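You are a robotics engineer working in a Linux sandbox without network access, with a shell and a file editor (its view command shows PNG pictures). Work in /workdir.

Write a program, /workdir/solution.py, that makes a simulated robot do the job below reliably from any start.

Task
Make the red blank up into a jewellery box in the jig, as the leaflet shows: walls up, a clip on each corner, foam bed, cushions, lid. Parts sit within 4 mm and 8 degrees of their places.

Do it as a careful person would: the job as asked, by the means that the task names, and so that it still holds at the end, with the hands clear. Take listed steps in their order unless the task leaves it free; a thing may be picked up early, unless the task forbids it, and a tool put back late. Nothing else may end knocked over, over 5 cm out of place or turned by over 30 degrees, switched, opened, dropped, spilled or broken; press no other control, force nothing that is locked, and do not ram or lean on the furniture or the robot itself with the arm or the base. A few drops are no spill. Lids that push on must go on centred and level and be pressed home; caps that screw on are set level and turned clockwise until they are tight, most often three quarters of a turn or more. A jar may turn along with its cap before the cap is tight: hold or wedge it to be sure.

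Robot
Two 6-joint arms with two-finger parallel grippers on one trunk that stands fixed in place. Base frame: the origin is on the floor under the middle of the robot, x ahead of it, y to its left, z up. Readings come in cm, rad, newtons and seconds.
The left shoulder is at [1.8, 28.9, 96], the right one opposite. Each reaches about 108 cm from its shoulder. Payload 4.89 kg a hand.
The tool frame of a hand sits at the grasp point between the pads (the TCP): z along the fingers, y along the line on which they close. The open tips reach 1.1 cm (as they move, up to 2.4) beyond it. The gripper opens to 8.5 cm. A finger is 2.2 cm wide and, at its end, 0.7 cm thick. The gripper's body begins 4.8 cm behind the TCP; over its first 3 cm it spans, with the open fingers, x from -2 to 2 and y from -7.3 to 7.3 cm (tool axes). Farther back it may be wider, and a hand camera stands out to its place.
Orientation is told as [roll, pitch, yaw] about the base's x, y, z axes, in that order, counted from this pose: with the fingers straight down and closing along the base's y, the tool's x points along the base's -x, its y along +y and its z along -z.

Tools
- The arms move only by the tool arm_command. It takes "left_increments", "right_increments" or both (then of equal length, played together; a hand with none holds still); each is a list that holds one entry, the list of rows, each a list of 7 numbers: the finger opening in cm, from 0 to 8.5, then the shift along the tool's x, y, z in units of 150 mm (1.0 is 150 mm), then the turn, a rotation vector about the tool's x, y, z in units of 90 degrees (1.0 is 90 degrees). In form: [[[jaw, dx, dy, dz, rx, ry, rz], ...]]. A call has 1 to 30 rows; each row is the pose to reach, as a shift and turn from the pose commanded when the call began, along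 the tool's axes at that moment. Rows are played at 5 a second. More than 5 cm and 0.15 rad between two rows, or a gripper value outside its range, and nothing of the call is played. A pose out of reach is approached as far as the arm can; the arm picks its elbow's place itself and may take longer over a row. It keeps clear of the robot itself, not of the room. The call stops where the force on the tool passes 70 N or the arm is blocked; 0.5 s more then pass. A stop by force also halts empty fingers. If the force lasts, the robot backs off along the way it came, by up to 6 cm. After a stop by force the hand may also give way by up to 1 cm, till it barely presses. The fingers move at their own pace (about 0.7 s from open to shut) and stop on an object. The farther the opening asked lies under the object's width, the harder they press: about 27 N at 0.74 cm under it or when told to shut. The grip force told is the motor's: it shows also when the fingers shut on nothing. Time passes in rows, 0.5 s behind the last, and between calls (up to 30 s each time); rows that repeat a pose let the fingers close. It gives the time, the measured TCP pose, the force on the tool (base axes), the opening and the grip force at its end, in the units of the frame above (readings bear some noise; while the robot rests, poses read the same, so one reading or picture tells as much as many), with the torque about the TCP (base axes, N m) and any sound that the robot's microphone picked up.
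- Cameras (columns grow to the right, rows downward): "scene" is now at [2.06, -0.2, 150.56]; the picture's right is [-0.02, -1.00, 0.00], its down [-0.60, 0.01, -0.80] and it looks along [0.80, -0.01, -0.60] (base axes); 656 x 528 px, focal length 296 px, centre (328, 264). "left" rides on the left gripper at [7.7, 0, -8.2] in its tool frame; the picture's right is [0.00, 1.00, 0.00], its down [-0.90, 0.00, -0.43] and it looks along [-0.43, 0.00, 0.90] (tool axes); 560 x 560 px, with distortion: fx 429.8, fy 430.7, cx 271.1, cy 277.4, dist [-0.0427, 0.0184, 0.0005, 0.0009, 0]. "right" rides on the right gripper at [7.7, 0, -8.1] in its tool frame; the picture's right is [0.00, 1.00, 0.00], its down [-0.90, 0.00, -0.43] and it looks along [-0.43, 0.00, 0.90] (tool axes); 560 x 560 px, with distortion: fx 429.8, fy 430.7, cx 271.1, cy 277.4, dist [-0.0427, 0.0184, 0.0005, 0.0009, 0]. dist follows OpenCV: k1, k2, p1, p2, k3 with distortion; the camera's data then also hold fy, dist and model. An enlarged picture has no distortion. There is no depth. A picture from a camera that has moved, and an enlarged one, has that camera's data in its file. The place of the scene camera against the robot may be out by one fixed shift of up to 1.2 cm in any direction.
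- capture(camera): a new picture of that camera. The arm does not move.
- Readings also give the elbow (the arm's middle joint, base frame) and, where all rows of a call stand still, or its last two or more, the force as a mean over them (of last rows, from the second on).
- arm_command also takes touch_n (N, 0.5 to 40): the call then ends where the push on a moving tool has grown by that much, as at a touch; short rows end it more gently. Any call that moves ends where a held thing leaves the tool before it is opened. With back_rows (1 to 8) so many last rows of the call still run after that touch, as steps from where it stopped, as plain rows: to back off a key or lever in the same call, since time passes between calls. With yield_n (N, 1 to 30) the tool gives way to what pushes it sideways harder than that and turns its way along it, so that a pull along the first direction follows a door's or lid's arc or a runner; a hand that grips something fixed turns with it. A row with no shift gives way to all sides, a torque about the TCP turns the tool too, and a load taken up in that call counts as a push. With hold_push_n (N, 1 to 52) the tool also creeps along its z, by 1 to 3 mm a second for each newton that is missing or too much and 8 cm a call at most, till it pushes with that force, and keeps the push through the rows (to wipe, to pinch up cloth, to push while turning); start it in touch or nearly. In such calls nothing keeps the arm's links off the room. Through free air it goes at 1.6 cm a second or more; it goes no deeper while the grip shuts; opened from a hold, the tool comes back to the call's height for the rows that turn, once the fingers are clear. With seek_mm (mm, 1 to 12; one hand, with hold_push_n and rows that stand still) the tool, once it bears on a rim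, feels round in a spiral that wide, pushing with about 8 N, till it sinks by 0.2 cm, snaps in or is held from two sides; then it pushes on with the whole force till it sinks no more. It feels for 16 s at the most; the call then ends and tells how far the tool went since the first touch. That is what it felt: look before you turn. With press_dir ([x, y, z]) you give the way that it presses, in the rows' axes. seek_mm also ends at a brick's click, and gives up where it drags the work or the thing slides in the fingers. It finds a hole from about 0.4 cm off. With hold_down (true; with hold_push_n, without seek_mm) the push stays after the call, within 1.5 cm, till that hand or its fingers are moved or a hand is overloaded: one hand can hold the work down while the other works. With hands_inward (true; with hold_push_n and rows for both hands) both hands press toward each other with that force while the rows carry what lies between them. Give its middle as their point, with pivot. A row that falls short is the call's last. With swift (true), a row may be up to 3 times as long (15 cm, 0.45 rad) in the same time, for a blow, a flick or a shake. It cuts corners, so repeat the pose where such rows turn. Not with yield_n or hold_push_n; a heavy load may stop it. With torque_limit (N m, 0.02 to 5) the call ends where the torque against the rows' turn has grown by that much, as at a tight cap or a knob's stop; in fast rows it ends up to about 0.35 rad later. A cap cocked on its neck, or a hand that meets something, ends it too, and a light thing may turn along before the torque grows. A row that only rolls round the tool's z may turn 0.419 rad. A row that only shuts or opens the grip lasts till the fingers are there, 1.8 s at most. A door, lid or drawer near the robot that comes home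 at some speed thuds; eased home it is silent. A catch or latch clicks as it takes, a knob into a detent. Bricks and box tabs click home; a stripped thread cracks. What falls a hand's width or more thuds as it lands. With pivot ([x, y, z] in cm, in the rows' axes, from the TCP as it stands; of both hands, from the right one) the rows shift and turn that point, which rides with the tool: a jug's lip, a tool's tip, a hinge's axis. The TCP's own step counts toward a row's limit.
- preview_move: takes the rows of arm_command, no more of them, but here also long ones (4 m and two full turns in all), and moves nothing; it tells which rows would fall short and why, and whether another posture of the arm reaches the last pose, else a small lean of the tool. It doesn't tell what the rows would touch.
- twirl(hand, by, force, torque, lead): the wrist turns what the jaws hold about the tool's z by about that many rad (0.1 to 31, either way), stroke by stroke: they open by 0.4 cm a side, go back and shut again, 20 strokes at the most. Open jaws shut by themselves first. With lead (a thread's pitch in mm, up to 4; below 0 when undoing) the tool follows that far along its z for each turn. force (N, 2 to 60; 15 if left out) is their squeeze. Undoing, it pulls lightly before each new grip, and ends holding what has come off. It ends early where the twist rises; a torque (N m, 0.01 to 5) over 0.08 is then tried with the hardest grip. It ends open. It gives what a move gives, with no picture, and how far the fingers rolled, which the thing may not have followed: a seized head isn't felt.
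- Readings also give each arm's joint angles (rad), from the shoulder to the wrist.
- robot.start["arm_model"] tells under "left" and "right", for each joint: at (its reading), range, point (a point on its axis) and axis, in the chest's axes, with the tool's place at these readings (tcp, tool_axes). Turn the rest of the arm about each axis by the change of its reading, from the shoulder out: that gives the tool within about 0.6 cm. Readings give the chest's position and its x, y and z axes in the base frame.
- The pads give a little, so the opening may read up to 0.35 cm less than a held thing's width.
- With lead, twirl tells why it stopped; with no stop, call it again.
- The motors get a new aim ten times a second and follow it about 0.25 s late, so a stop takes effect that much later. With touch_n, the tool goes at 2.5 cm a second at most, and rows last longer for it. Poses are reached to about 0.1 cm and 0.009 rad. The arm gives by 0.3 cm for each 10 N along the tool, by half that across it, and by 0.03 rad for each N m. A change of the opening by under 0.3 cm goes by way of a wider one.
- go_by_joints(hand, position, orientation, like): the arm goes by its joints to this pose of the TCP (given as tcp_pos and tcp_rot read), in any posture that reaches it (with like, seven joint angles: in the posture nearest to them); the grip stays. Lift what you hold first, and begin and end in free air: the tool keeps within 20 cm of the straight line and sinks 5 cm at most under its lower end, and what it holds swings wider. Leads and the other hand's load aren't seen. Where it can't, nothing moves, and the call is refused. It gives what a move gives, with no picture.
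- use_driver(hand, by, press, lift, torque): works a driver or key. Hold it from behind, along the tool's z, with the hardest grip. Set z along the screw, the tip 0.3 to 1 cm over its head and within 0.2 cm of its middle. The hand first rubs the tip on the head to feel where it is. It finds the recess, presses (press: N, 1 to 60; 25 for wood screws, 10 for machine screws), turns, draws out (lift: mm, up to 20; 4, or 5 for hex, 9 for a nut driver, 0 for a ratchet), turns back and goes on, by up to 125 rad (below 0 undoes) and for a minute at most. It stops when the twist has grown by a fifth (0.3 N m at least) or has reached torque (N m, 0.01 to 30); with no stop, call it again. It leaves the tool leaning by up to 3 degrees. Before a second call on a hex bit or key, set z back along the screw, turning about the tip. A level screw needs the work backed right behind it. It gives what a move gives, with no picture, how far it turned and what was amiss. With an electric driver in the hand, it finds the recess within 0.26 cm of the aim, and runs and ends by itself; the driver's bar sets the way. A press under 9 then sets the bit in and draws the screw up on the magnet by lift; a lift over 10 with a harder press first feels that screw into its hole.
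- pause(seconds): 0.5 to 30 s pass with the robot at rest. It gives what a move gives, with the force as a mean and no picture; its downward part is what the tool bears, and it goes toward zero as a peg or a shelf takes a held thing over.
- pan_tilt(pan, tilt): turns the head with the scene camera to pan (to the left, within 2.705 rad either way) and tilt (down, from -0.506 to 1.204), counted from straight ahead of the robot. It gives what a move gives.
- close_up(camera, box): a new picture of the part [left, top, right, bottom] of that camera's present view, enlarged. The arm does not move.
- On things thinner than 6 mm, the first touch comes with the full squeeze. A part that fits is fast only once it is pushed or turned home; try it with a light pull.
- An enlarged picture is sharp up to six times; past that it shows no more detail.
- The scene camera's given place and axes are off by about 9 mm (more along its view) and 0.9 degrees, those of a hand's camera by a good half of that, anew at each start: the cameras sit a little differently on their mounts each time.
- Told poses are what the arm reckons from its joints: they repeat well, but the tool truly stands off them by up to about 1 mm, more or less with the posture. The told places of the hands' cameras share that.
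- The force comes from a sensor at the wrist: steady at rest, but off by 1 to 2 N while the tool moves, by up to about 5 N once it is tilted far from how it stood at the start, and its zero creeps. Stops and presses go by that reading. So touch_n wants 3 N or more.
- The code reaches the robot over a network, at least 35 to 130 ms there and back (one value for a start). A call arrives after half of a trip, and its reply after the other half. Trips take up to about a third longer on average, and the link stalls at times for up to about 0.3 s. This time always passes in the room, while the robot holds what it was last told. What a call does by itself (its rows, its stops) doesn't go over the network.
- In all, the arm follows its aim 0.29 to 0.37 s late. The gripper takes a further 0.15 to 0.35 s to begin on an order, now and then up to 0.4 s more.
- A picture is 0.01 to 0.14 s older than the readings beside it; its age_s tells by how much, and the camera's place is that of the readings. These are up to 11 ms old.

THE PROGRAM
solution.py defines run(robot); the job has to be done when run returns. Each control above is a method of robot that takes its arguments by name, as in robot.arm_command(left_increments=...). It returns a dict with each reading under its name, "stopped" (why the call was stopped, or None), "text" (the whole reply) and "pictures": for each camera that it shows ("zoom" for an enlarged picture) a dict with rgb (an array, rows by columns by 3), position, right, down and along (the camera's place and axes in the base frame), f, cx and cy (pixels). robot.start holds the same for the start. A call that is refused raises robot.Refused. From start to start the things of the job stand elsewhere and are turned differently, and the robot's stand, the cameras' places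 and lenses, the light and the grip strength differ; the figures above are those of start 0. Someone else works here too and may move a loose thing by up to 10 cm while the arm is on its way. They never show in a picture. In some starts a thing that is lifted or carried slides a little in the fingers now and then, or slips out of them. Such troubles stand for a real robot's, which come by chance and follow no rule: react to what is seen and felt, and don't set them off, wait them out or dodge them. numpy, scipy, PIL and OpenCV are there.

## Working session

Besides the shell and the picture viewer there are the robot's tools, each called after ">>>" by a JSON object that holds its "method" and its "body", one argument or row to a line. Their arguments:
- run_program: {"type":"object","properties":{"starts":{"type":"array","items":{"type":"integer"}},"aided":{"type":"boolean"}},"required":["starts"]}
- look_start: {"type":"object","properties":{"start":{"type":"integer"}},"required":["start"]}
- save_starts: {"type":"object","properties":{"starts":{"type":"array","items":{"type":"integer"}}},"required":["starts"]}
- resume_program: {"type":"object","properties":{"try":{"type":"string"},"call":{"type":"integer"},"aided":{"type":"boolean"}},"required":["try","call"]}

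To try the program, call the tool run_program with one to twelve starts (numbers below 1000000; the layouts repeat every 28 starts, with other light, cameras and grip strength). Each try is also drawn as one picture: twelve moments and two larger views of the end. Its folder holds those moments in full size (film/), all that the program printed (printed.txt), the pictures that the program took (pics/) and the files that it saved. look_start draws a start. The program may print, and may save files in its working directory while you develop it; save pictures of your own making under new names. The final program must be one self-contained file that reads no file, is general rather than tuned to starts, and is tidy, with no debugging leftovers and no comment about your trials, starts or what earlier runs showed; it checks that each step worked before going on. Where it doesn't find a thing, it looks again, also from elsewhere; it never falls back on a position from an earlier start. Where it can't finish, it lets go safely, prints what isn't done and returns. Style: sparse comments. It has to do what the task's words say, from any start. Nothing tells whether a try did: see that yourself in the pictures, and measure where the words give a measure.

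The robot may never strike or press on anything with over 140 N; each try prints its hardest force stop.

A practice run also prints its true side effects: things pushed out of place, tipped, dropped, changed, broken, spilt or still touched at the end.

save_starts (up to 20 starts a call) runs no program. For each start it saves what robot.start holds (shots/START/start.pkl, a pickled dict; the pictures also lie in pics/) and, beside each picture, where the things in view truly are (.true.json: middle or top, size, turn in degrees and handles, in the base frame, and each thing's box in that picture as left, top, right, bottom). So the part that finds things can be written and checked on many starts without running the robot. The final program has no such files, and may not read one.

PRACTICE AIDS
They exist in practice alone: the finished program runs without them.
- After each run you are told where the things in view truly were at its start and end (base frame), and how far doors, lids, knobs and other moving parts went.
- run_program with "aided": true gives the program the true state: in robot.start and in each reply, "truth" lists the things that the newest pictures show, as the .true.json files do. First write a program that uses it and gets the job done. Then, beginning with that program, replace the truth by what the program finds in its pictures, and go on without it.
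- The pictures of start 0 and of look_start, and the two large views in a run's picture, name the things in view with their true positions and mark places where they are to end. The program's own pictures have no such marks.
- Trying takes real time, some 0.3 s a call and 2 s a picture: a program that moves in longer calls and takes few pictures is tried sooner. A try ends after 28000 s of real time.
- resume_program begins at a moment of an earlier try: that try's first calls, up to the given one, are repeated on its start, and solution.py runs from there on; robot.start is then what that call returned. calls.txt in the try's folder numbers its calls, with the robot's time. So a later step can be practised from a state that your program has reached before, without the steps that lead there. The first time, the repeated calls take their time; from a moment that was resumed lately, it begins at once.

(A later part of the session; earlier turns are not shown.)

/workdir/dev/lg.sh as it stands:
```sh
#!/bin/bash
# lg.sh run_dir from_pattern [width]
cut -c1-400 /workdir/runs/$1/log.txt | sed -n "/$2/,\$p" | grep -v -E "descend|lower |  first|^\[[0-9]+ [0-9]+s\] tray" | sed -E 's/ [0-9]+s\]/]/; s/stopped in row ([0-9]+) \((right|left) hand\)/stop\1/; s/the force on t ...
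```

>>> {"method": "run_program", "body": {
  "starts": [113,122,125,129,131,133,136,139,115,138,114,119],
  "aided": true
}}

```text
start 113: the program ran to its end; ended at 1283 s after 557 calls; force stops 0; side effects: none; picture: runs/023_start113/film.png
truly, at the start (base frame, cm): red tray blank middle [84.2, -1.0, 77.1], turned -90.0 degrees; corner clip middle [97.0, -49.4, 74.2], turned -90.0 degrees; corner clip middle [76.4, -27.5, 75.2], turned 43.0 degrees; corner clip middle [97.3, -44.1, 74.2], turned -111.0 degrees; corner clip middle [87.3, -40.7, 75.2], turned 73.0 degrees; foam bed middle [90.2, -59.4, 75.2], turned 177.0 degrees; ring cushion middle [81.5, -35.0, 75.7], turned -101.0 degrees; ring cushion middle [99.3, -22.8, 75.8], turned -87.0 degrees; ribboned lid middle [85.9, 17.1, 76.1], turned -22.0 degrees; red tray blank near wall middle [77.7, -1.0, 77.1], turned to -0.0 degrees (shut 90.0, open 0.0); red tray blank left wall middle [84.2, 7.0, 77.1], turned to -0.0 degrees (shut 90.0, open 0.0); forming jig middle [86.2, -21.5, 75.7], turned -90.0 degrees; plywood board middle [84.2, -19.0, 75.0], turned -90.0 degrees; red tray blank right wall middle [84.2, -9.0, 77.1], turned to -0.0 degrees (shut 90.0, open 0.0); red tray blank far wall middle [90.7, -1.0, 77.1], turned to -0.0 degrees (shut 90.0, open 0.0)
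truly, at the end (base frame, cm): red tray blank middle [86.3, -21.5, 75.3], turned -90.0 degrees; ribboned lid middle [86.2, -21.5, 79.0], turned -90.0 degrees
truly, parts that move: red tray blank near wall turns from 90 (shut) to 0 (open) degrees: -0 at the start, -0 to 90.4 on the way, 85.3 at the end; red tray blank left wall turns from 90 (shut) to 0 (open) degrees: -0 at the start, -0 to 90.9 on the way, 87.3 at the end; red tray blank right wall turns from 90 (shut) to 0 (open) degrees: -0 at the start, -0 to 90.1 on the way, 87.3 at the end; red tray blank far wall turns from 90 (shut) to 0 (open) degrees: -0 at the start, -0 to 90.3 on the way, 88.5 at the end; front right blank near short wall turns from 0 (shut) to 90 (open) degrees: 0 at the start, 0 to 0 on the way, 0 at the end; front right blank right long wall turns from 0 (shut) to 90 (open) degrees: 0 at the start, 0 to 0 on the way, 0 at the end; front left blank near short wall turns from 0 (shut) to 90 (open) degrees: 0 at the start, 0 to 0 on the way, 0 at the end; front left blank left long wall turns from 0 (shut) to 90 (open) degrees: 0 at the start, 0 to 0 on the way, 0 at the end
The box is made up.

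start 122: the program ran to its end; ended at 1234 s after 541 calls; force stops 0; side effects: none; picture: runs/023_start122/film.png
truly, at the start (base frame, cm): red tray blank middle [84.2, 14.0, 77.1], turned -90.0 degrees; corner clip middle [76.7, -1.7, 75.2], turned 98.0 degrees; corner clip middle [100.9, -19.3, 74.3], turned 162.0 degrees; corner clip middle [72.9, -14.9, 74.4], turned 63.0 degrees; corner clip middle [92.4, -32.7, 75.2], turned -18.0 degrees; foam bed middle [77.7, -42.1, 75.2], turned -159.0 degrees; ring cushion middle [81.2, -26.8, 75.7], turned 177.0 degrees; ring cushion middle [93.9, -24.0, 75.7], turned -102.0 degrees; ribboned lid middle [78.0, 36.6, 76.1], turned -75.0 degrees; red tray blank near wall middle [77.7, 14.0, 77.1], turned to -0.0 degrees (shut 90.0, open 0.0); red tray blank left wall middle [84.2, 22.0, 77.1], turned to -0.0 degrees (shut 90.0, open 0.0); red tray blank right wall middle [84.2, 6.0, 77.1], turned to -0.0 degrees (shut 90.0, open 0.0); red tray blank far wall middle [90.7, 14.0, 77.1], turned to -0.0 degrees (shut 90.0, open 0.0); plywood board middle [84.2, -4.0, 75.0], turned -90.0 degrees
truly, at the end (base frame, cm): red tray blank middle [86.3, -6.5, 75.3], turned -90.0 degrees; corner clip middle [90.5, -12.2, 77.7], turned -90.0 degrees; ribboned lid middle [86.3, -6.4, 79.0], turned 90.0 degrees; kitchen scale tare button middle [29.5, -59.0, 73.9], slid to -0.0 (shut 0.0, open 0.2); kitchen scale middle [35.0, -67.6, 72.9], turned 180.0 degrees
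truly, parts that move: red tray blank near wall turns from 90 (shut) to 0 (open) degrees: -0 at the start, -0 to 89.8 on the way, 86.3 at the end; red tray blank left wall turns from 90 (shut) to 0 (open) degrees: -0 at the start, -0 to 90 on the way, 87.3 at the end; red tray blank right wall turns from 90 (shut) to 0 (open) degrees: -0 at the start, -0 to 89.9 on the way, 87.7 at the end; red tray blank far wall turns from 90 (shut) to 0 (open) degrees: -0 at the start, -0 to 89.9 on the way, 87.7 at the end; front right blank near short wall turns from 0 (shut) to 90 (open) degrees: 0 at the start, 0 to 0 on the way, 0 at the end; front right blank right long wall turns from 0 (shut) to 90 (open) degrees: 0 at the start, 0 to 0 on the way, 0 at the end; kitchen scale tare button slides from 0 (shut) to 2 (open) mm: -0 at the start, -0 to -0 on the way, -0 at the end; front left blank near short wall turns from 0 (shut) to 90 (open) degrees: 0 at the start, 0 to 0 on the way, 0 at the end
The box is made up.

start 125: the program ran to its end; ended at 1550 s after 663 calls; force stops 0; side effects: none; picture: runs/023_start125/film.png
truly, at the start (base frame, cm): red tray blank middle [79.2, 19.0, 77.1], turned -90.0 degrees; corner clip middle [73.6, -20.8, 75.2], turned 171.0 degrees; corner clip middle [86.7, -31.8, 75.2], turned -139.0 degrees; corner clip middle [95.6, -15.7, 74.0], turned 1.0 degrees; corner clip middle [69.3, 8.4, 75.2], turned 87.0 degrees; foam bed middle [79.2, -32.5, 75.2], turned -90.0 degrees; ring cushion middle [69.7, -0.5, 75.7], turned -148.0 degrees; ring cushion middle [84.9, -18.8, 75.7], turned -141.0 degrees; ribboned lid middle [83.6, 42.3, 76.0], turned 141.0 degrees; red tray blank left wall middle [79.2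, 27.0, 77.1], turned to -0.0 degrees (shut 90.0, open 0.0); red tray blank near wall middle [72.7, 19.0, 77.1], turned to -0.0 degrees (shut 90.0, open 0.0); red tray blank far wall middle [85.7, 19.0, 77.1], turned to -0.0 degrees (shut 90.0, open 0.0); red tray blank right wall middle [79.2, 11.0, 77.1], turned to -0.0 degrees (shut 90.0, open 0.0); front left blank near short wall middle [93.5, 30.6, 73.1], turned to 0.0 degrees (shut 0.0, open 90.0); front right blank near short wall middle [93.5, 14.4, 73.1], turned to 0.0 degrees (shut 0.0, open 90.0); plywood board middle [79.2, 1.0, 75.0], turned -90.0 degrees
truly, at the end (base frame, cm): red tray blank middle [81.3, -1.5, 75.3], turned -90.0 degrees; corner clip middle [76.9, 4.2, 77.7], turned 90.0 degrees; corner clip middle [76.9, -7.4, 77.7], turned -180.0 degrees; corner clip middle [85.5, 4.2, 77.7], turned 0.0 degrees; foam bed middle [81.2, -1.6, 76.2], turned -90.0 degrees; ring cushion middle [81.2, -4.3, 76.8], turned -90.0 degrees; ring cushion middle [81.1, 1.2, 76.8], turned -90.0 degrees; ribboned lid middle [79.2, 18.5, 77.4], turned -140.0 degrees; kitchen scale middle [30.0, -62.6, 72.9], turned 180.0 degrees
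truly, parts that move: red tray blank left wall turns from 90 (shut) to 0 (open) degrees: -0 at the start, -0 to 89.8 on the way, 89.1 at the end; red tray blank near wall turns from 90 (shut) to 0 (open) degrees: -0 at the start, -0 to 90 on the way, 85.4 at the end; red tray blank far wall turns from 90 (shut) to 0 (open) degrees: -0 at the start, -0 to 89.3 on the way, 88.5 at the end; red tray blank right wall turns from 90 (shut) to 0 (open) degrees: -0 at the start, -0 to 87.1 on the way, 85.6 at the end; front left blank near short wall turns from 0 (shut) to 90 (open) degrees: 0 at the start, 0 to 0 on the way, 0 at the end; front right blank near short wall turns from 0 (shut) to 90 (open) degrees: 0 at the start, 0 to 0 on the way, 0 at the end; front right blank right long wall turns from 0 (shut) to 90 (open) degrees: 0 at the start, 0 to 0 on the way, 0 at the end; front left blank left long wall turns from 0 (shut) to 90 (open) degrees: 0 at the start, 0 to 0 on the way, 0 at the end
Stopped: a lid could not be picked up. Not done: lid.

start 129: the program ran to its end; ended at 1279 s after 543 calls; force stops 0; side effects: none; picture: runs/023_start129/film.png
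truly, at the start (base frame, cm): red tray blank middle [79.2, 14.0, 77.1], turned -90.0 degrees; corner clip middle [95.6, -23.8, 74.0], turned 19.0 degrees; corner clip middle [68.1, -31.2, 74.4], turned -177.0 degrees; corner clip middle [80.6, -18.2, 75.2], turned 104.0 degrees; corner clip middle [90.7, -17.2, 74.1], turned 20.0 degrees; foam bed middle [80.4, -40.8, 75.2], turned 83.0 degrees; ring cushion middle [67.9, -12.7, 75.7], turned 168.0 degrees; ring cushion middle [88.5, -23.9, 75.7], turned 161.0 degrees; ribboned lid middle [76.6, 36.9, 76.1], turned 2.0 degrees; red tray blank near wall middle [72.7, 14.0, 77.1], turned to -0.0 degrees (shut 90.0, open 0.0); red tray blank left wall middle [79.2, 22.0, 77.1], turned to -0.0 degrees (shut 90.0, open 0.0); red tray blank right wall middle [79.2, 6.0, 77.1], turned to -0.0 degrees (shut 90.0, open 0.0); forming jig middle [81.2, -6.5, 75.7], turned -90.0 degrees; plywood board middle [79.2, -4.0, 75.0], turned -90.0 degrees; red tray blank far wall middle [85.7, 14.0, 77.1], turned to -0.0 degrees (shut 90.0, open 0.0)
truly, at the end (base frame, cm): red tray blank middle [81.3, -6.5, 75.3], turned -90.0 degrees; ribboned lid middle [81.2, -6.5, 79.0], turned -90.0 degrees; kitchen scale middle [30.0, -67.6, 72.9], turned 180.0 degrees
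truly, parts that move: red tray blank near wall turns from 90 (shut) to 0 (open) degrees: -0 at the start, -0 to 90.2 on the way, 85.6 at the end; red tray blank left wall turns from 90 (shut) to 0 (open) degrees: -0 at the start, -0 to 90.1 on the way, 88.3 at the end; red tray blank right wall turns from 90 (shut) to 0 (open) degrees: -0 at the start, -0 to 88.2 on the way, 86.4 at the end; red tray blank far wall turns from 90 (shut) to 0 (open) degrees: -0 at the start, -0 to 91.1 on the way, 88.5 at the end; front right blank near short wall turns from 0 (shut) to 90 (open) degrees: 0 at the start, 0 to 0 on the way, 0 at the end; front right blank right long wall turns from 0 (shut) to 90 (open) degrees: 0 at the start, 0 to 0 on the way, 0 at the end; front left blank near short wall turns from 0 (shut) to 90 (open) degrees: 0 at the start, 0 to 0 on the way, 0 at the end; kitchen scale tare button slides from 0 (shut) to 2 (open) mm: -0 at the start, -0 to -0 on the way, -0 at the end
The box is made up.

start 131: the program ran to its end; ended at 1309 s after 485 calls; force stops 0; side effects: tray on the floor; tray was pushed out of place; tray was dropped, not set down; picture: runs/023_start131/film.png
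truly, at the start (base frame, cm): red tray blank middle [74.2, 9.0, 77.1], turned -90.0 degrees; corner clip middle [63.5, -8.1, 75.2], turned -9.0 degrees; corner clip middle [86.8, -13.2, 74.0], turned 84.0 degrees; corner clip middle [70.8, -28.4, 75.2], turned -49.0 degrees; foam bed middle [77.2, -43.0, 75.2], turned 149.0 degrees; ring cushion middle [89.5, -27.7, 75.5], turned 58.0 degrees; ring cushion middle [64.2, -44.2, 75.7], turned 34.0 degrees; ribboned lid middle [82.3, 32.4, 75.8], turned -83.0 degrees; forming jig middle [76.2, -11.5, 75.7], turned -90.0 degrees; red tray blank near wall middle [67.7, 9.0, 77.1], turned to -0.0 degrees (shut 90.0, open 0.0); red tray blank left wall middle [74.2, 17.0, 77.1], turned to -0.0 degrees (shut 90.0, open 0.0); plywood board middle [74.2, -9.0, 75.0], turned -90.0 degrees; red tray blank far wall middle [80.7, 9.0, 77.1], turned to -0.0 degrees (shut 90.0, open 0.0); red tray blank right wall middle [74.2, 1.0, 77.1], turned to -0.0 degrees (shut 90.0, open 0.0); maroon box lid middle [94.0, -26.0, 73.8], turned -93.0 degrees; front left blank near short wall middle [88.5, 20.6, 73.1], turned to 0.0 degrees (shut 0.0, open 90.0)
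truly, at the end (base frame, cm): red tray blank middle [74.2, 9.0, 77.1], turned -90.0 degrees; corner clip middle [63.5, -8.1, 75.2], turned -9.0 degrees; corner clip middle [90.0, -4.9, 73.5], turned 172.0 degrees; corner clip middle [67.1, -23.4, 75.2], turned 61.0 degrees; corner clip middle [70.8, -28.4, 75.2], turned -49.0 degrees; foam bed middle [77.2, -43.0, 75.2], turned 149.0 degrees; ring cushion middle [89.5, -27.7, 75.5], turned 58.0 degrees; ring cushion middle [64.3, -44.4, 75.7], turned 32.0 degrees; ribboned lid middle [82.3, 32.4, 75.8], turned -83.0 degrees
truly, parts that move: red tray blank near wall turns from 90 (shut) to 0 (open) degrees: -0 at the start, -0 to -0 on the way, -0 at the end; red tray blank left wall turns from 90 (shut) to 0 (open) degrees: -0 at the start, -0 to -0 on the way, -0 at the end; red tray blank far wall turns from 90 (shut) to 0 (open) degrees: -0 at the start, -0 to -0 on the way, -0 at the end; red tray blank right wall turns from 90 (shut) to 0 (open) degrees: -0 at the start, -0 to -0 on the way, -0 at the end; front left blank near short wall turns from 0 (shut) to 90 (open) degrees: 0 at the start, 0 to 0 on the way, 0 at the end; front right blank near short wall turns from 0 (shut) to 90 (open) degrees: 0 at the start, 0 to 0 on the way, 0 at the end; front right blank right long wall turns from 0 (shut) to 90 (open) degrees: 0 at the start, 0 to 0 on the way, 0 at the end; front left blank left long wall turns from 0 (shut) to 90 (open) degrees: 0 at the start, 0 to 0 on the way, 0 at the end
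Stopped: a clip could not be picked up. Not done: walls, clips, foam bed, cushions, lid.

start 133: the program ran to its end; ended at 1084 s after 477 calls; force stops 1, the hardest at 70 N; side effects: none; picture: runs/023_start133/film.png
truly, at the start (base frame, cm): red tray blank middle [84.2, -1.0, 77.1], turned -90.0 degrees; corner clip middle [96.9, -37.2, 74.5], turned 125.0 degrees; corner clip middle [90.1, -40.8, 75.2], turned -40.0 degrees; corner clip middle [73.9, -13.2, 75.2], turned 145.0 degrees; corner clip middle [74.4, -49.9, 75.2], turned -61.0 degrees; foam bed middle [81.8, -62.0, 74.9], turned 85.0 degrees; ring cushion middle [75.4, -22.8, 75.7], turned -160.0 degrees; ring cushion middle [93.8, -48.5, 75.7], turned -157.0 degrees; ribboned lid middle [85.3, 20.1, 76.1], turned 171.0 degrees; red tray blank near wall middle [77.7, -1.0, 77.1], turned to -0.0 degrees (shut 90.0, open 0.0); red tray blank left wall middle [84.2, 7.0, 77.1], turned to -0.0 degrees (shut 90.0, open 0.0); red tray blank right wall middle [84.2, -9.0, 77.1], turned to -0.0 degrees (shut 90.0, open 0.0); forming jig middle [86.2, -21.5, 75.7], turned -90.0 degrees
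truly, at the end (base frame, cm): red tray blank middle [86.3, -21.5, 75.3], turned -90.0 degrees; corner clip middle [90.5, -15.8, 77.7], turned 0.0 degrees; ring cushion middle [86.1, -24.1, 76.7], turned -90.0 degrees; ribboned lid middle [86.2, -21.5, 79.0], turned -90.0 degrees
truly, parts that move: red tray blank near wall turns from 90 (shut) to 0 (open) degrees: -0 at the start, -0 to 87.4 on the way, 85.3 at the end; red tray blank left wall turns from 90 (shut) to 0 (open) degrees: -0 at the start, -0 to 91.2 on the way, 88.5 at the end; red tray blank right wall turns from 90 (shut) to 0 (open) degrees: -0 at the start, -0 to 89.3 on the way, 86.5 at the end; red tray blank far wall turns from 90 (shut) to 0 (open) degrees: -0 at the start, -0 to 89.6 on the way, 88.7 at the end; front right blank near short wall turns from 0 (shut) to 90 (open) degrees: 0 at the start, 0 to 0 on the way, 0 at the end; front right blank right long wall turns from 0 (shut) to 90 (open) degrees: 0 at the start, 0 to 0 on the way, 0 at the end; front left blank near short wall turns from 0 (shut) to 90 (open) degrees: 0 at the start, 0 to 0 on the way, 0 at the end; front left blank left long wall turns from 0 (shut) to 90 (open) degrees: 0 at the start, 0 to 0 on the way, 0 at the end
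The box is made up.

start 136: the program ran to its end; ended at 1303 s after 559 calls; force stops 0; side effects: none; picture: runs/023_start136/film.png
truly, at the start (base frame, cm): red tray blank middle [79.2, 19.0, 77.1], turned -90.0 degrees; corner clip middle [69.4, 7.5, 75.2], turned 156.0 degrees; corner clip middle [79.1, -19.9, 75.2], turned -175.0 degrees; corner clip middle [89.7, -25.8, 75.0], turned -95.0 degrees; corner clip middle [68.1, -22.4, 74.1], turned -179.0 degrees; foam bed middle [82.6, -37.2, 75.2], turned 140.0 degrees; ring cushion middle [94.4, -19.2, 75.9], turned 72.0 degrees; ring cushion middle [98.1, -1.2, 75.0], turned -22.0 degrees; ribboned lid middle [76.8, 39.5, 76.1], turned 170.0 degrees; red tray blank near wall middle [72.7, 19.0, 77.1], turned to -0.0 degrees (shut 90.0, open 0.0); red tray blank left wall middle [79.2, 27.0, 77.1], turned to -0.0 degrees (shut 90.0, open 0.0); red tray blank right wall middle [79.2, 11.0, 77.1], turned to -0.0 degrees (shut 90.0, open 0.0); red tray blank far wall middle [85.7, 19.0, 77.1], turned to -0.0 degrees (shut 90.0, open 0.0); plywood board middle [79.2, 1.0, 75.0], turned -90.0 degrees
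truly, at the end (base frame, cm): red tray blank middle [81.3, -1.5, 75.3], turned -90.0 degrees; corner clip middle [76.9, -7.3, 77.7], turned -180.0 degrees; ring cushion middle [81.1, 1.2, 76.7], turned -91.0 degrees; ribboned lid middle [81.2, -1.6, 79.0], turned -90.0 degrees; kitchen scale middle [30.0, -62.6, 72.9], turned 180.0 degrees
truly, parts that move: red tray blank near wall turns from 90 (shut) to 0 (open) degrees: -0 at the start, -0 to 89.7 on the way, 85.4 at the end; red tray blank left wall turns from 90 (shut) to 0 (open) degrees: -0 at the start, -0 to 89.5 on the way, 89 at the end; red tray blank right wall turns from 90 (shut) to 0 (open) degrees: -0 at the start, -0 to 88.5 on the way, 85.7 at the end; red tray blank far wall turns from 90 (shut) to 0 (open) degrees: -0 at the start, -0 to 90 on the way, 88.6 at the end; front right blank near short wall turns from 0 (shut) to 90 (open) degrees: 0 at the start, 0 to 0 on the way, 0 at the end; front right blank right long wall turns from 0 (shut) to 90 (open) degrees: 0 at the start, 0 to 0 on the way, 0 at the end; front left blank near short wall turns from 0 (shut) to 90 (open) degrees: 0 at the start, 0 to 0 on the way, 0 at the end; front left blank left long wall turns from 0 (shut) to 90 (open) degrees: 0 at the start, 0 to 0 on the way, 0 at the end
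The box is made up.

start 139: the program ran to its end; ended at 1507 s after 627 calls; force stops 1, the hardest at 70 N; side effects: none; picture: runs/023_start139/film.png
truly, at the start (base frame, cm): red tray blank middle [84.2, 4.0, 77.1], turned -90.0 degrees; corner clip middle [90.5, -28.7, 75.2], turned 27.0 degrees; corner clip middle [97.9, -29.0, 74.0], turned -3.0 degrees; corner clip middle [73.1, -10.7, 75.2], turned -2.0 degrees; corner clip middle [76.1, -29.9, 75.2], turned -109.0 degrees; foam bed middle [83.6, -51.5, 75.2], turned 91.0 degrees; ring cushion middle [99.5, -7.3, 74.5], turned 107.0 degrees; ring cushion middle [97.7, -35.1, 75.9], turned -66.0 degrees; ribboned lid middle [90.7, 26.0, 75.9], turned 123.0 degrees; red tray blank near wall middle [77.7, 4.0, 77.1], turned to -0.0 degrees (shut 90.0, open 0.0); red tray blank left wall middle [84.2, 12.0, 77.1], turned to -0.0 degrees (shut 90.0, open 0.0); red tray blank right wall middle [84.2, -4.0, 77.1], turned to -0.0 degrees (shut 90.0, open 0.0); red tray blank far wall middle [90.7, 4.0, 77.1], turned to -0.0 degrees (shut 90.0, open 0.0); front left blank near short wall middle [98.5, 15.7, 73.1], turned to 0.0 degrees (shut 0.0, open 90.0); plywood board middle [84.2, -14.0, 75.0], turned -90.0 degrees; forming jig middle [86.2, -16.5, 75.7], turned -90.0 degrees
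truly, at the end (base frame, cm): red tray blank middle [86.3, -16.5, 75.3], turned -90.0 degrees; corner clip middle [81.9, -22.2, 77.7], turned 180.0 degrees; ring cushion middle [86.0, -19.3, 76.7], turned 88.0 degrees; ribboned lid middle [86.2, -16.5, 79.0], turned 90.0 degrees; kitchen scale tare button middle [29.5, -69.0, 73.9], slid to -0.0 (shut 0.0, open 0.2)
truly, parts that move: red tray blank near wall turns from 90 (shut) to 0 (open) degrees: -0 at the start, -0 to 90.4 on the way, 85.3 at the end; red tray blank left wall turns from 90 (shut) to 0 (open) degrees: -0 at the start, -0 to 89.3 on the way, 87.5 at the end; red tray blank right wall turns from 90 (shut) to 0 (open) degrees: -0 at the start, -0 to 88.6 on the way, 87.4 at the end; red tray blank far wall turns from 90 (shut) to 0 (open) degrees: -0 at the start, -0 to 90.1 on the way, 88.6 at the end; front left blank near short wall turns from 0 (shut) to 90 (open) degrees: 0 at the start, 0 to 0 on the way, 0 at the end; front right blank near short wall turns from 0 (shut) to 90 (open) degrees: 0 at the start, 0 to 0 on the way, 0 at the end; front right blank right long wall turns from 0 (shut) to 90 (open) degrees: -0 at the start, -0 to -0 on the way, 0 at the end; front left blank left long wall turns from 0 (shut) to 90 (open) degrees: 0 at the start, 0 to 0 on the way, 0 at the end
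The box is made up.

start 115: the program ran to its end; ended at 1170 s after 495 calls; force stops 1, the hardest at 70 N; side effects: none; picture: runs/023_start115/film.png
truly, at the start (base frame, cm): red tray blank middle [74.2, 14.0, 77.1], turned -90.0 degrees; corner clip middle [81.2, -28.9, 75.2], turned 127.0 degrees; corner clip middle [71.3, -27.3, 75.2], turned -75.0 degrees; corner clip middle [86.8, -3.5, 74.2], turned -93.0 degrees; corner clip middle [82.2, -20.3, 75.2], turned 116.0 degrees; foam bed middle [72.3, -44.5, 75.2], turned -143.0 degrees; ring cushion middle [89.0, -26.0, 75.9], turned -44.0 degrees; ring cushion middle [86.8, -12.7, 75.9], turned 18.0 degrees; ribboned lid middle [68.7, 33.6, 76.1], turned -121.0 degrees; red tray blank near wall middle [67.7, 14.0, 77.1], turned to -0.0 degrees (shut 90.0, open 0.0); red tray blank left wall middle [74.2, 22.0, 77.1], turned to -0.0 degrees (shut 90.0, open 0.0); red tray blank right wall middle [74.2, 6.0, 77.1], turned to -0.0 degrees (shut 90.0, open 0.0); red tray blank far wall middle [80.7, 14.0, 77.1], turned to -0.0 degrees (shut 90.0, open 0.0); forming jig middle [76.2, -6.5, 75.7], turned -90.0 degrees; plywood board middle [74.2, -4.0, 75.0], turned -90.0 degrees
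truly, at the end (base frame, cm): red tray blank middle [76.3, -6.5, 75.3], turned -90.0 degrees; corner clip middle [80.5, -0.8, 77.7], turned 0.0 degrees; ring cushion middle [76.1, -3.8, 76.7], turned -91.0 degrees; ribboned lid middle [76.2, -6.5, 79.0], turned -90.0 degrees; kitchen scale middle [25.0, -67.6, 72.9], turned 180.0 degrees
truly, parts that move: red tray blank near wall turns from 90 (shut) to 0 (open) degrees: -0 at the start, -0 to 88.7 on the way, 85.1 at the end; red tray blank left wall turns from 90 (shut) to 0 (open) degrees: -0 at the start, -0 to 90.6 on the way, 88.1 at the end; red tray blank right wall turns from 90 (shut) to 0 (open) degrees: -0 at the start, -0 to 88.4 on the way, 86.7 at the end; red tray blank far wall turns from 90 (shut) to 0 (open) degrees: -0 at the start, -0 to 91.1 on the way, 88.8 at the end; front right blank near short wall turns from 0 (shut) to 90 (open) degrees: 0 at the start, 0 to 0 on the way, 0 at the end; front right blank right long wall turns from 0 (shut) to 90 (open) degrees: 0 at the start, 0 to 0 on the way, 0 at the end; front left blank near short wall turns from 0 (shut) to 90 (open) degrees: 0 at the start, 0 to 0 on the way, 0 at the end; front left blank left long wall turns from 0 (shut) to 90 (open) degrees: 0 at the start, 0 to 0 on the way, 0 at the end
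The box is made up.

start 138: the program ran to its end; ended at 1198 s after 527 calls; force stops 0; side effects: none; picture: runs/023_start138/film.png
truly, at the start (base frame, cm): red tray blank middle [79.2, 14.0, 77.1], turned -90.0 degrees; corner clip middle [68.6, -16.0, 75.2], turned 162.0 degrees; corner clip middle [83.0, -18.7, 75.2], turned -136.0 degrees; corner clip middle [76.3, -23.9, 75.2], turned -98.0 degrees; corner clip middle [67.8, -8.9, 74.1], turned -4.0 degrees; foam bed middle [76.6, -46.3, 75.1], turned 63.0 degrees; ring cushion middle [94.8, -11.3, 76.1], turned -180.0 degrees; ring cushion middle [93.8, -24.5, 75.8], turned -70.0 degrees; ribboned lid middle [84.6, 32.6, 76.1], turned 85.0 degrees; red tray blank near wall middle [72.7, 14.0, 77.1], turned to -0.0 degrees (shut 90.0, open 0.0); red tray blank left wall middle [79.2, 22.0, 77.1], turned to -0.0 degrees (shut 90.0, open 0.0); forming jig middle [81.2, -6.5, 75.7], turned -90.0 degrees; red tray blank right wall middle [79.2, 6.0, 77.1], turned to -0.0 degrees (shut 90.0, open 0.0); red tray blank far wall middle [85.7, 14.0, 77.1], turned to -0.0 degrees (shut 90.0, open 0.0); plywood board middle [79.2, -4.0, 75.0], turned -90.0 degrees; front left blank near short wall middle [93.5, 25.6, 73.1], turned to 0.0 degrees (shut 0.0, open 90.0)
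truly, at the end (base frame, cm): red tray blank middle [81.3, -6.5, 75.3], turned -90.0 degrees; ribboned lid middle [81.2, -6.5, 79.0], turned 90.0 degrees; kitchen scale middle [30.0, -67.6, 72.9], turned 180.0 degrees
truly, parts that move: red tray blank near wall turns from 90 (shut) to 0 (open) degrees: -0 at the start, -0 to 90 on the way, 85.1 at the end; red tray blank left wall turns from 90 (shut) to 0 (open) degrees: -0 at the start, -0 to 89.6 on the way, 88.3 at the end; red tray blank right wall turns from 90 (shut) to 0 (open) degrees: -0 at the start, -0 to 87.9 on the way, 86.2 at the end; red tray blank far wall turns from 90 (shut) to 0 (open) degrees: -0 at the start, -0 to 90.6 on the way, 88.8 at the end; front left blank near short wall turns from 0 (shut) to 90 (open) degrees: 0 at the start, 0 to 0 on the way, 0 at the end; front right blank near short wall turns from 0 (shut) to 90 (open) degrees: 0 at the start, 0 to 0 on the way, 0 at the end; front right blank right long wall turns from 0 (shut) to 90 (open) degrees: 0 at the start, 0 to 0 on the way, 0 at the end; front left blank left long wall turns from 0 (shut) to 90 (open) degrees: 0 at the start, 0 to 0 on the way, 0 at the end
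The box is made up.

start 114: the program ran to its end; ended at 1084 s after 480 calls; force stops 0; side effects: none; picture: runs/023_start114/film.png
truly, at the start (base frame, cm): red tray blank middle [79.2, 9.0, 77.1], turned -90.0 degrees; corner clip middle [83.2, -23.0, 75.2], turned -160.0 degrees; corner clip middle [82.0, -30.2, 75.2], turned 90.0 degrees; corner clip middle [69.1, -46.8, 75.2], turned 30.0 degrees; corner clip middle [66.8, -9.8, 74.2], turned 136.0 degrees; foam bed middle [79.5, -47.8, 75.2], turned -158.0 degrees; ring cushion middle [68.9, -21.4, 75.7], turned 78.0 degrees; ring cushion middle [93.6, -22.6, 75.9], turned -70.0 degrees; ribboned lid middle [82.4, 35.9, 75.7], turned -97.0 degrees; red tray blank near wall middle [72.7, 9.0, 77.1], turned to -0.0 degrees (shut 90.0, open 0.0); red tray blank left wall middle [79.2, 17.0, 77.1], turned to -0.0 degrees (shut 90.0, open 0.0); red tray blank right wall middle [79.2, 1.0, 77.1], turned to -0.0 degrees (shut 90.0, open 0.0); forming jig middle [81.2, -11.5, 75.7], turned -90.0 degrees; red tray blank far wall middle [85.7, 9.0, 77.1], turned to -0.0 degrees (shut 90.0, open 0.0); plywood board middle [79.2, -9.0, 75.0], turned -90.0 degrees
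truly, at the end (base frame, cm): red tray blank middle [81.3, -11.5, 75.3], turned -90.0 degrees; corner clip middle [76.9, -5.7, 77.7], turned 90.0 degrees; ribboned lid middle [81.2, -11.5, 79.0], turned -90.0 degrees; kitchen scale middle [30.0, -72.6, 72.9], turned 180.0 degrees
truly, parts that move: red tray blank near wall turns from 90 (shut) to 0 (open) degrees: -0 at the start, -0 to 89.4 on the way, 85.2 at the end; red tray blank left wall turns from 90 (shut) to 0 (open) degrees: -0 at the start, -0 to 91.7 on the way, 87.7 at the end; red tray blank right wall turns from 90 (shut) to 0 (open) degrees: -0 at the start, -0 to 88 on the way, 87 at the end; red tray blank far wall turns from 90 (shut) to 0 (open) degrees: -0 at the start, -0 to 89.6 on the way, 88.7 at the end; front right blank near short wall turns from 0 (shut) to 90 (open) degrees: 0 at the start, 0 to 0 on the way, 0 at the end; front right blank right long wall turns from 0 (shut) to 90 (open) degrees: 0 at the start, 0 to 0 on the way, 0 at the end; front left blank near short wall turns from 0 (shut) to 90 (open) degrees: 0 at the start, 0 to 0 on the way, 0 at the end; front left blank left long wall turns from 0 (shut) to 90 (open) degrees: 0 at the start, 0 to 0 on the way, 0 at the end
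The box is made up.

start 119: the program ran to its end; ended at 1161 s after 513 calls; force stops 1, the hardest at 70 N; side effects: none; picture: runs/023_start119/film.png
truly, at the start (base frame, cm): red tray blank middle [79.2, 4.0, 77.1], turned -90.0 degrees; corner clip middle [69.3, -51.0, 75.2], turned -63.0 degrees; corner clip middle [93.7, -23.5, 73.8], turned 178.0 degrees; corner clip middle [83.9, -33.9, 75.2], turned -120.0 degrees; corner clip middle [77.8, -28.7, 75.2], turned -160.0 degrees; foam bed middle [79.1, -49.6, 75.2], turned 113.0 degrees; ring cushion middle [95.9, -7.3, 75.0], turned 90.0 degrees; ring cushion middle [94.9, -37.7, 75.6], turned -132.0 degrees; ribboned lid middle [75.4, 25.8, 76.1], turned -111.0 degrees; red tray blank near wall middle [72.7, 4.0, 77.1], turned to -0.0 degrees (shut 90.0, open 0.0); forming jig middle [81.2, -16.5, 75.7], turned -90.0 degrees; red tray blank left wall middle [79.2, 12.0, 77.1], turned to -0.0 degrees (shut 90.0, open 0.0); plywood board middle [79.2, -14.0, 75.0], turned -90.0 degrees; red tray blank right wall middle [79.2, -4.0, 77.1], turned to -0.0 degrees (shut 90.0, open 0.0)
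truly, at the end (base frame, cm): red tray blank middle [81.3, -16.5, 75.3], turned -90.0 degrees; corner clip middle [76.9, -22.3, 77.7], turned -180.0 degrees; ring cushion middle [81.1, -13.9, 76.7], turned 90.0 degrees; ribboned lid middle [81.2, -16.5, 79.0], turned -90.0 degrees
truly, parts that move: red tray blank near wall turns from 90 (shut) to 0 (open) degrees: -0 at the start, -0 to 89.7 on the way, 85.2 at the end; red tray blank left wall turns from 90 (shut) to 0 (open) degrees: -0 at the start, -0 to 88.7 on the way, 87.7 at the end; red tray blank right wall turns from 90 (shut) to 0 (open) degrees: -0 at the start, -0 to 87.3 on the way, 87 at the end; red tray blank far wall turns from 90 (shut) to 0 (open) degrees: -0 at the start, -0 to 90.9 on the way, 88.8 at the end; front right blank near short wall turns from 0 (shut) to 90 (open) degrees: 0 at the start, 0 to 0 on the way, 0 at the end; front right blank right long wall turns from 0 (shut) to 90 (open) degrees: -0 at the start, -0 to -0 on the way, -0 at the end; front left blank near short wall turns from 0 (shut) to 90 (open) degrees: 0 at the start, 0 to 0 on the way, 0 at the end; front left blank left long wall turns from 0 (shut) to 90 (open) degrees: 0 at the start, 0 to 0 on the way, 0 at the end
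The box is made up.
```

```bash
cd /workdir/dev; ./lg.sh 023_start125 "DONE cushions" 170 | head -30; echo; ./lg.sh 023_start131 "jig right" 200 | head -75
```

```text
[483] DONE cushions [[red tray blank [81.3 -1.5 75.3] -90.0 0] [corner clip [85.5 -7.3 77.7] -90.0 0] [corner clip [76.9 4.2 77.7] 90.0 0] [corner clip [76.9 -7.4 77.7] -
[490] inspect lid [2.35 43.78 0.61] [[7.03 0.79 8] [-0.82 0.67 27]] [ERR [0.02 -0.1 -0.27] 8 141.0]
[490] plan 6.16 left 4 [-2.0 20.0 2.12] width 2.2  leans [0.14 0.0] strains [0.01 0.11]
[493] take lid [5.16 0.78] [-0.02 -0.03 0.00] [ERR [-0.0 -0.14 -0.27] 8 141.0]
[496] gripped 2.2 2.19 [0.2 -0.7 0.3]
[499] in hand lid 2.87 [-0.10 0.0 0.56] [0.00 -0.03 -0.00] [ERR [0.03 -0.05 -0.07] 1 -140.0]
[501]    left [79.32 18.44 80.92] [0.00 0.04 -2.45] F [0.3 -1.4 1.6] gap 2.19 23.2 stop6: touch
[510] inspect lid [-1.94 20.00 2.12] [[6.85 0.79 0] [-1.28 0.68 30]] [ERR [0.01 -0.05 -0.17] 0 -141.0]
[510] plan -0.14 right -1 [0.01 -0.04 3.65] width 2.2  leans [0.25 0.26] strains [0.29 0.02]
[512] take lid [5.61 0.80] [-0.01 0.01 0.00] [ERR [-0.01 -0.04 -0.16] 0 -141.0]
[522] inspect lid [-1.89 19.97 2.08] [[6.86 0.79 0] [-1.21 0.63 22]] [ERR [0.01 -0.03 -0.23] 0 -141.0]
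[522] plan -0.14 right -1 [0.01 -0.04 3.65] width 2.2  leans [0.25 0.26] strains [0.29 0.02]
[524] take lid [5.22 0.80] [-0.02 0.01 0.00] [ERR [-0.01 -0.01 -0.22] 0 -141.0]
[534] inspect lid [-1.88 19.99 2.02] [[6.96 0.79 0] [-1.23 0.68 27]] [ERR [-0.0 -0.04 -0.18] 0 -141.0]
[534] plan 1.52 right -1 [0.01 -0.04 3.65] width 2.2  leans [0.60 0.61] strains [0.11 0.01]
[536] take lid [4.71 0.83] [-0.03 0.00 -0.0] [ERR [-0.03 -0.03 -0.18] 0 -141.0]
[546] inspect lid [-1.90 19.98 2.07] [[6.86 0.79 0] [6.63 0.79 1]] [ERR [0.01 -0.04 -0.21] 0 -141.0]
[546] plan 3.13 right -1 [0.01 -0.04 3.65] width 2.2  leans [0.26 0.26] strains [0.28 0.02]
[548] take lid [5.29 0.80] [-0.00 0.01 0.00] [ERR [0.01 -0.03 -0.2] 0 -141.0]
[558] inspect lid [-1.89 19.98 2.04] [[6.81 0.79 0] [2.03 0.77 5]] [ERR [0.02 -0.04 -0.22] 0 -141.0]
[558] plan 4.78 right -1 [0.01 -0.04 3.65] width 2.2  leans [0.61 0.61] strains [0.11 0.01]
[560] take lid [4.37 0.83] [-0.00 0.02 0.00] [ERR [0.01 -0.01 -0.21] 0 -141.0]
[570] inspect lid [-1.88 19.98 2.03] [[6.88 0.79 0] [-1.18 0.67 27]] [ERR [-0.0 -0.04 -0.21] 0 -141.0]
[570] plan 6.38 right -1 [0.01 -0.04 3.65] width 2.2  leans [0.25 0.26] strains [0.29 0.02]
[572] take lid [5.43 0.80] [-0.01 0.00 0.00] [ERR [-0.02 -0.03 -0.2] 0 -141.0]
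[582] inspect lid [-1.90 19.98 2.04] [[6.93 0.79 0] [-1.23 0.66 29]] [ERR [-0.01 -0.02 -0.19] 0 -141.0]
[582] plan 8.08 right -1 [0.01 -0.04 3.65] width 2.2  leans [0.60 0.61] strains [0.11 0.01]
[584] take lid [4.58 0.83] [-0.01 0.01 0.00] [ERR [-0.02 -0.01 -0.18] 0 -141.0]
[594] inspect lid [-1.91 20.00 2.06] [[6.94 0.79 0] [2.50 0.78 3]] [ERR [-0.01 -0.03 -0.17] 0 -141.0]
[594] plan 9.71 right -1 [0.01 -0.04 3.65] width 2.2  leans [0.17 0.17] strains [2.51 0.03]

[13] jig right 0.87 [76.22 -11.49 74.98] -0.00
[19] press [0.0 0.0 0.5] [0.5 -0.7 9.9] 0.31
[20] felt 0.18 [76.16 -11.50 75.17] [0.19 -0.82 0.98]
[44] inspect foam bed [0.92 -31.33 0.0] [[4.61 0.82 0] [4.37 0.82 1]] [ERR [-0.02 0.0 -0.01] 0 149.0]
[50] inspect cushion [13.43 -16.14 0.0] [[2.91 0.97 19] [2.91 0.97 19]] [ERR [-0.1 -0.04 0.05] 18 58.0]
[56] inspect cushion [-12.69 -32.48 0.0] [[3.69 0.95 1] [3.35 0.95 1]] [ERR [-0.02 0.02 0.1] 0 34.0]
[62] inspect clip [10.60 -1.15 -0.0] [[5.83 0.90 120] [5.35 0.90 121]] [ERR [-0.04 0.04 0.03] 122 84.0]
[68] inspect clip [13.22 6.84 0.0] [[3.07 0.96 90] [2.18 0.96 87]] [ERR [-0.08 0.05 -0.01] 90 172.0]
[74] inspect clip [-4.82 -16.76 0.0] [[4.86 0.92 0] [4.36 0.93 2]] [ERR [-0.04 -0.01 0.09] 0 -49.0]
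[80] inspect clip [-12.29 3.60 0.0] [[4.30 0.93 2] [4.01 0.93 2]] [ERR [-0.09 -0.03 0.09] 0 -9.0]
[86] inspect blank [-1.12 19.97 1.92] [[4.90 0.97 0] [-1.60 0.89 9]] [ERR [-0.04 -0.04 0.06] 0 -90.0]
[97] jig left 0.93 [76.19 -11.48 75.16] 0.00
[105] inspect lid [5.90 44.08 0.7] [[6.69 0.79 7] [6.69 0.79 7]] [ERR [-0.02 0.04 -0.22] 6 -83.0]
[105] plan 31.61 right 22.00 [-8.0 -24.0 0.34] width 2.47 rough leans [0.6 0.6] strains [2.51 0.10]
[112] inspect clip [10.59 -1.65 -1.15] [[5.10 0.90 120] [5.06 0.90 123]] [ERR [-0.05 0.01 0.04] 122 84.0]
[112] plan 30.13 right 22.00 [-8.0 -24.0 0.32] width 2.46 rough leans [0.6 0.6] strains [2.51 0.10]
[114] take clip [5.50 0.53] [0.02 0.00 0.00] [ERR [-0.03 0.02 0.04] 122 84.0]
[117]    right [86.97 -15.29 76.57] [0.59 0.00 0.01] F [0.3 0.1 0.4] gap 0.0 17.8 stop4: the held thing left the tool; the commanded pose is now the meas []
[117] gripped 0.8 0.0 [0.3 0.1 0.4]
[125] inspect clip [10.59 -1.68 -1.13] [[2.60 0.97 89] [2.25 0.96 88]] [ERR [-0.08 0.04 0.03] 90 93.0]
[125] plan 36.24 right 22.05 [-9.0 -12.0 -0.15] width 3.44 rough leans [0.0 0.0] strains [10.75 0.11]
[127] take clip [7.28 0.98] [0.02 0.01 0.00] [ERR [-0.06 0.06 0.03] 90 93.0]
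[130] gripped 1.94 1.84 [-1.7 -0.5 13.6]
[131]    right [86.83 -12.97 79.58] [0.00 0.00 0.0] F [0.3 0.0 0.5] gap 0.0 16.6 stop4: the held thing left the tool; the commanded pose is now the meas []
[143] inspect clip [10.80 -1.07 0.7] [[2.04 0.97 90] [1.91 0.96 88]] [ERR [-0.06 0.04 0.05] 90 90.0]
[143] plan 38.65 right 22.01 [-8.0 -24.0 -0.16] width 1.60 rough leans [0.4 0.4] strains [11.80 0.00]
[146] take clip [0.46 0.98] [0.03 -0.00 -0.0] [ERR [-0.02 0.04 0.05] 90 90.0]
[149]    right [87.05 -12.84 77.57] [0.00 0.39 -1.56] F [0.3 0.2 0.4] gap 0.0 16.3 stop4: the held thing left the tool; the commanded pose is now the meas []
[149] gripped 0.8 0.0 [0.3 0.2 0.4]
[157] inspect clip [10.98 -1.44 -1.62] [[2.46 0.97 89] [2.40 0.97 89]] [ERR [-0.02 0.05 0.05] 90 82.0]
[157] plan 32.51 right 22.00 [-9.0 -12.0 -0.14] width 3.56 rough leans [0.0 0.0] strains [6.05 0.11]
[159] take clip [4.29 0.97] [0.01 0.02 0.00] [ERR [-0.01 0.07 0.05] 90 82.0]
[162] gripped 1.37 1.27 [-1.8 -1.8 18.2]
[163]    right [86.9 -13.56 79.03] [0.00 -0.00 -0.00] F [0.2 0.6 0.5] gap 0.0 17.8 stop4: the held thing left the tool; the commanded pose is now the meas []
[175] inspect clip [11.14 -1.56 0.7] [[1.99 0.96 89] [1.89 0.95 90]] [ERR [-0.03 -0.01 0.07] 90 90.0]
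[175] plan 38.36 right 22.00 [-8.0 -24.0 -0.14] width 1.64 rough leans [0.2 0.2] strains [12.27 0.00]
[177] take clip [1.98 0.87] [0.02 0.00 0.00] [ERR [-0.01 -0.0 0.07] 90 90.0]
[180] gripped 0.8 0.0 [-3.9 -1.3 11.2]
[188] inspect clip [11.20 -1.90 -1.60] [[4.80 0.94 89] [4.25 0.94 89]] [ERR [-0.04 0.06 0.08] 90 88.0]
[188] plan 33.81 right 22.01 [-8.0 -24.0 -0.16] width 1.56 rough leans [0.44 0.44] strains [6.01 0.00]
[190] take clip [2.71 0.97] [0.06 -0.00 0.0] [ERR [0.03 0.06 0.08] 90 88.0]
[193] gripped 0.8 0.0 [-2.7 -1.7 8.8]
[201] inspect clip [11.20 -1.83 -1.59] [[4.77 0.94 90] [3.50 0.93 90]] [ERR [-0.12 0.04 0.11] 90 89.0]
[201] plan 39.55 right 22.01 [-8.0 -24.0 -0.16] width 1.71 rough leans [0.28 0.28] strains [11.40 0.00]
[203] take clip [4.97 0.87] [-0.01 -0.03 -0.00] [ERR [-0.14 0.0 0.1] 90 89.0]
[206] gripped 0.8 0.0 [-0.4 -1.0 5.2]
[215] inspect clip [11.22 -1.75 -1.56] [[2.92 0.93 89] [2.75 0.92 89]] [ERR [-0.07 -0.05 0.01] 90 104.0]
[215] plan 32.71 right 22.00 [-9.0 -12.0 -0.16] width 1.66 rough leans [0.2 0.2] strains [2.54 0.30]
[217] take clip [3.61 0.97] [0.08 0.01 0.0] [ERR [0.02 -0.04 0.02] 90 104.0]
[219]    right [88.31 -15.42 76.73] [0.06 0.18 -1.21] F [0.7 -0.4 0.2] gap 2.32 0.1 stop7: touch
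[227] inspect clip [11.57 -1.74 -1.66] [[2.49 0.94 89] [2.17 0.93 89]] [ERR [-0.03 0.01 0.07] 90 100.0]
[227] plan 32.01 right 22.11 [-9.0 -12.0 -0.15] width 3.53 rough leans [0.0 0.0] strains [6.05 0.13]
[229] take clip [4.43 0.97] [-0.00 0.02 -0.00] [ERR [-0.04 0.04 0.07] 90 100.0]
[232] gripped 1.41 1.31 [-1.2 -0.8 15.3]
[233]    right [86.84 -13.18 78.98] [-0.00 0.0 -0.00] F [0.8 0.1 -0.2] gap 0.0 16.1 stop4: the held thing left the tool; the commanded pose is now the meas []
[245] inspect clip [11.51 -1.22 0.7] [[2.03 0.97 89] [1.69 0.96 89]] [ERR [-0.04 0.01 0.04] 90 92.0]
[245] plan 28.23 right 22.00 [-8.0 -24.0 -0.16] width 1.62 rough leans [0.0 0.0] strains [2.58 0.10]
[247] take clip [2.99 0.96] [-0.01 0.01 0.00] [ERR [-0.05 0.03 0.04] 90 92.0]
[249]    right [87.79 -11.66 76.97] [-0.00 0.0 1.56] F [0.9 -0.3 0.0] gap 2.28 0.1 stop6: touch
[257] inspect clip [11.60 -1.58 -1.63] [[2.54 0.94 90] [2.33 0.94 93]] [ERR [-0.07 -0.02 0.08] 90 93.0]
[257] plan 30.62 right 22.00 [-8.0 -24.0 -0.16] width 1.6  leans [0.26 0.26] strains [6.04 0.10]
[259] take clip [1.10 0.97] [0.06 0.0 -0.0] [ERR [-0.01 -0.02 0.08] 90 93.0]
[262] gripped 1.6 1.84 [-0.1 -0.6 1.1]
[265] in hand clip 3.09 [-0.00 0.0 -0.01] [-0.0 0.00 0.0] [ERR [-0.08 0.02 0.15] 89 -87.0]
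[267]    right [68.13 -35.08 78.68] [0.00 0.27 1.62] F [0.3 0.3 3.1] gap 1.88 21.9 stop5: touch
[270]    right [64.97 -36.62 87.17] [-0.28 0.12 1.89] F [0.1 -0.1 0.4] gap 8.51 0.0  [heard: thud]
[275] inspect clip [-8.04 -23.98 -0.16] [[2.93 0.97 90] [2.65 0.97 91]] [ERR [-0.04 0.05 -0.06] 90 -85.0]
[275] plan 22.60 right 16.06 [-9.0 -12.0 0.97] width 1.6  leans [1.04 0.75] strains [0.90 0.10]
[278] take clip [1.23 0.89] [-0.03 -0.00 -0.0] [ERR [-0.08 0.05 -0.06] 90 -85.0]
[281] gripped 1.6 1.63 [0.3 -0.5 0.3]
[283] in hand clip 1.35 [-0.00 0.0 0.01] [0.0 0.01 -0.0] [ERR [0.04 0.07 0.05] 90 -89.0]
[293] inspect clip [-9.02 -11.98 0.97] [[4.08 0.94 91] [3.19 0.94 92]] [ERR [-0.05 0.02 0.04] 90 118.0]
[293] plan 8.17 right 4.0 [-9.0 -12.0 0.12] width 0.72  leans [0.54 1.04] strains [0.00 0.30]
[295] take clip [6.15 0.90] [-0.00 0.05 -0.00] [ERR [-0.05 0.07 0.04] 90 118.0]
[298] gripped 0.72 0.72 [-0.5 -0.2 0.9]
```

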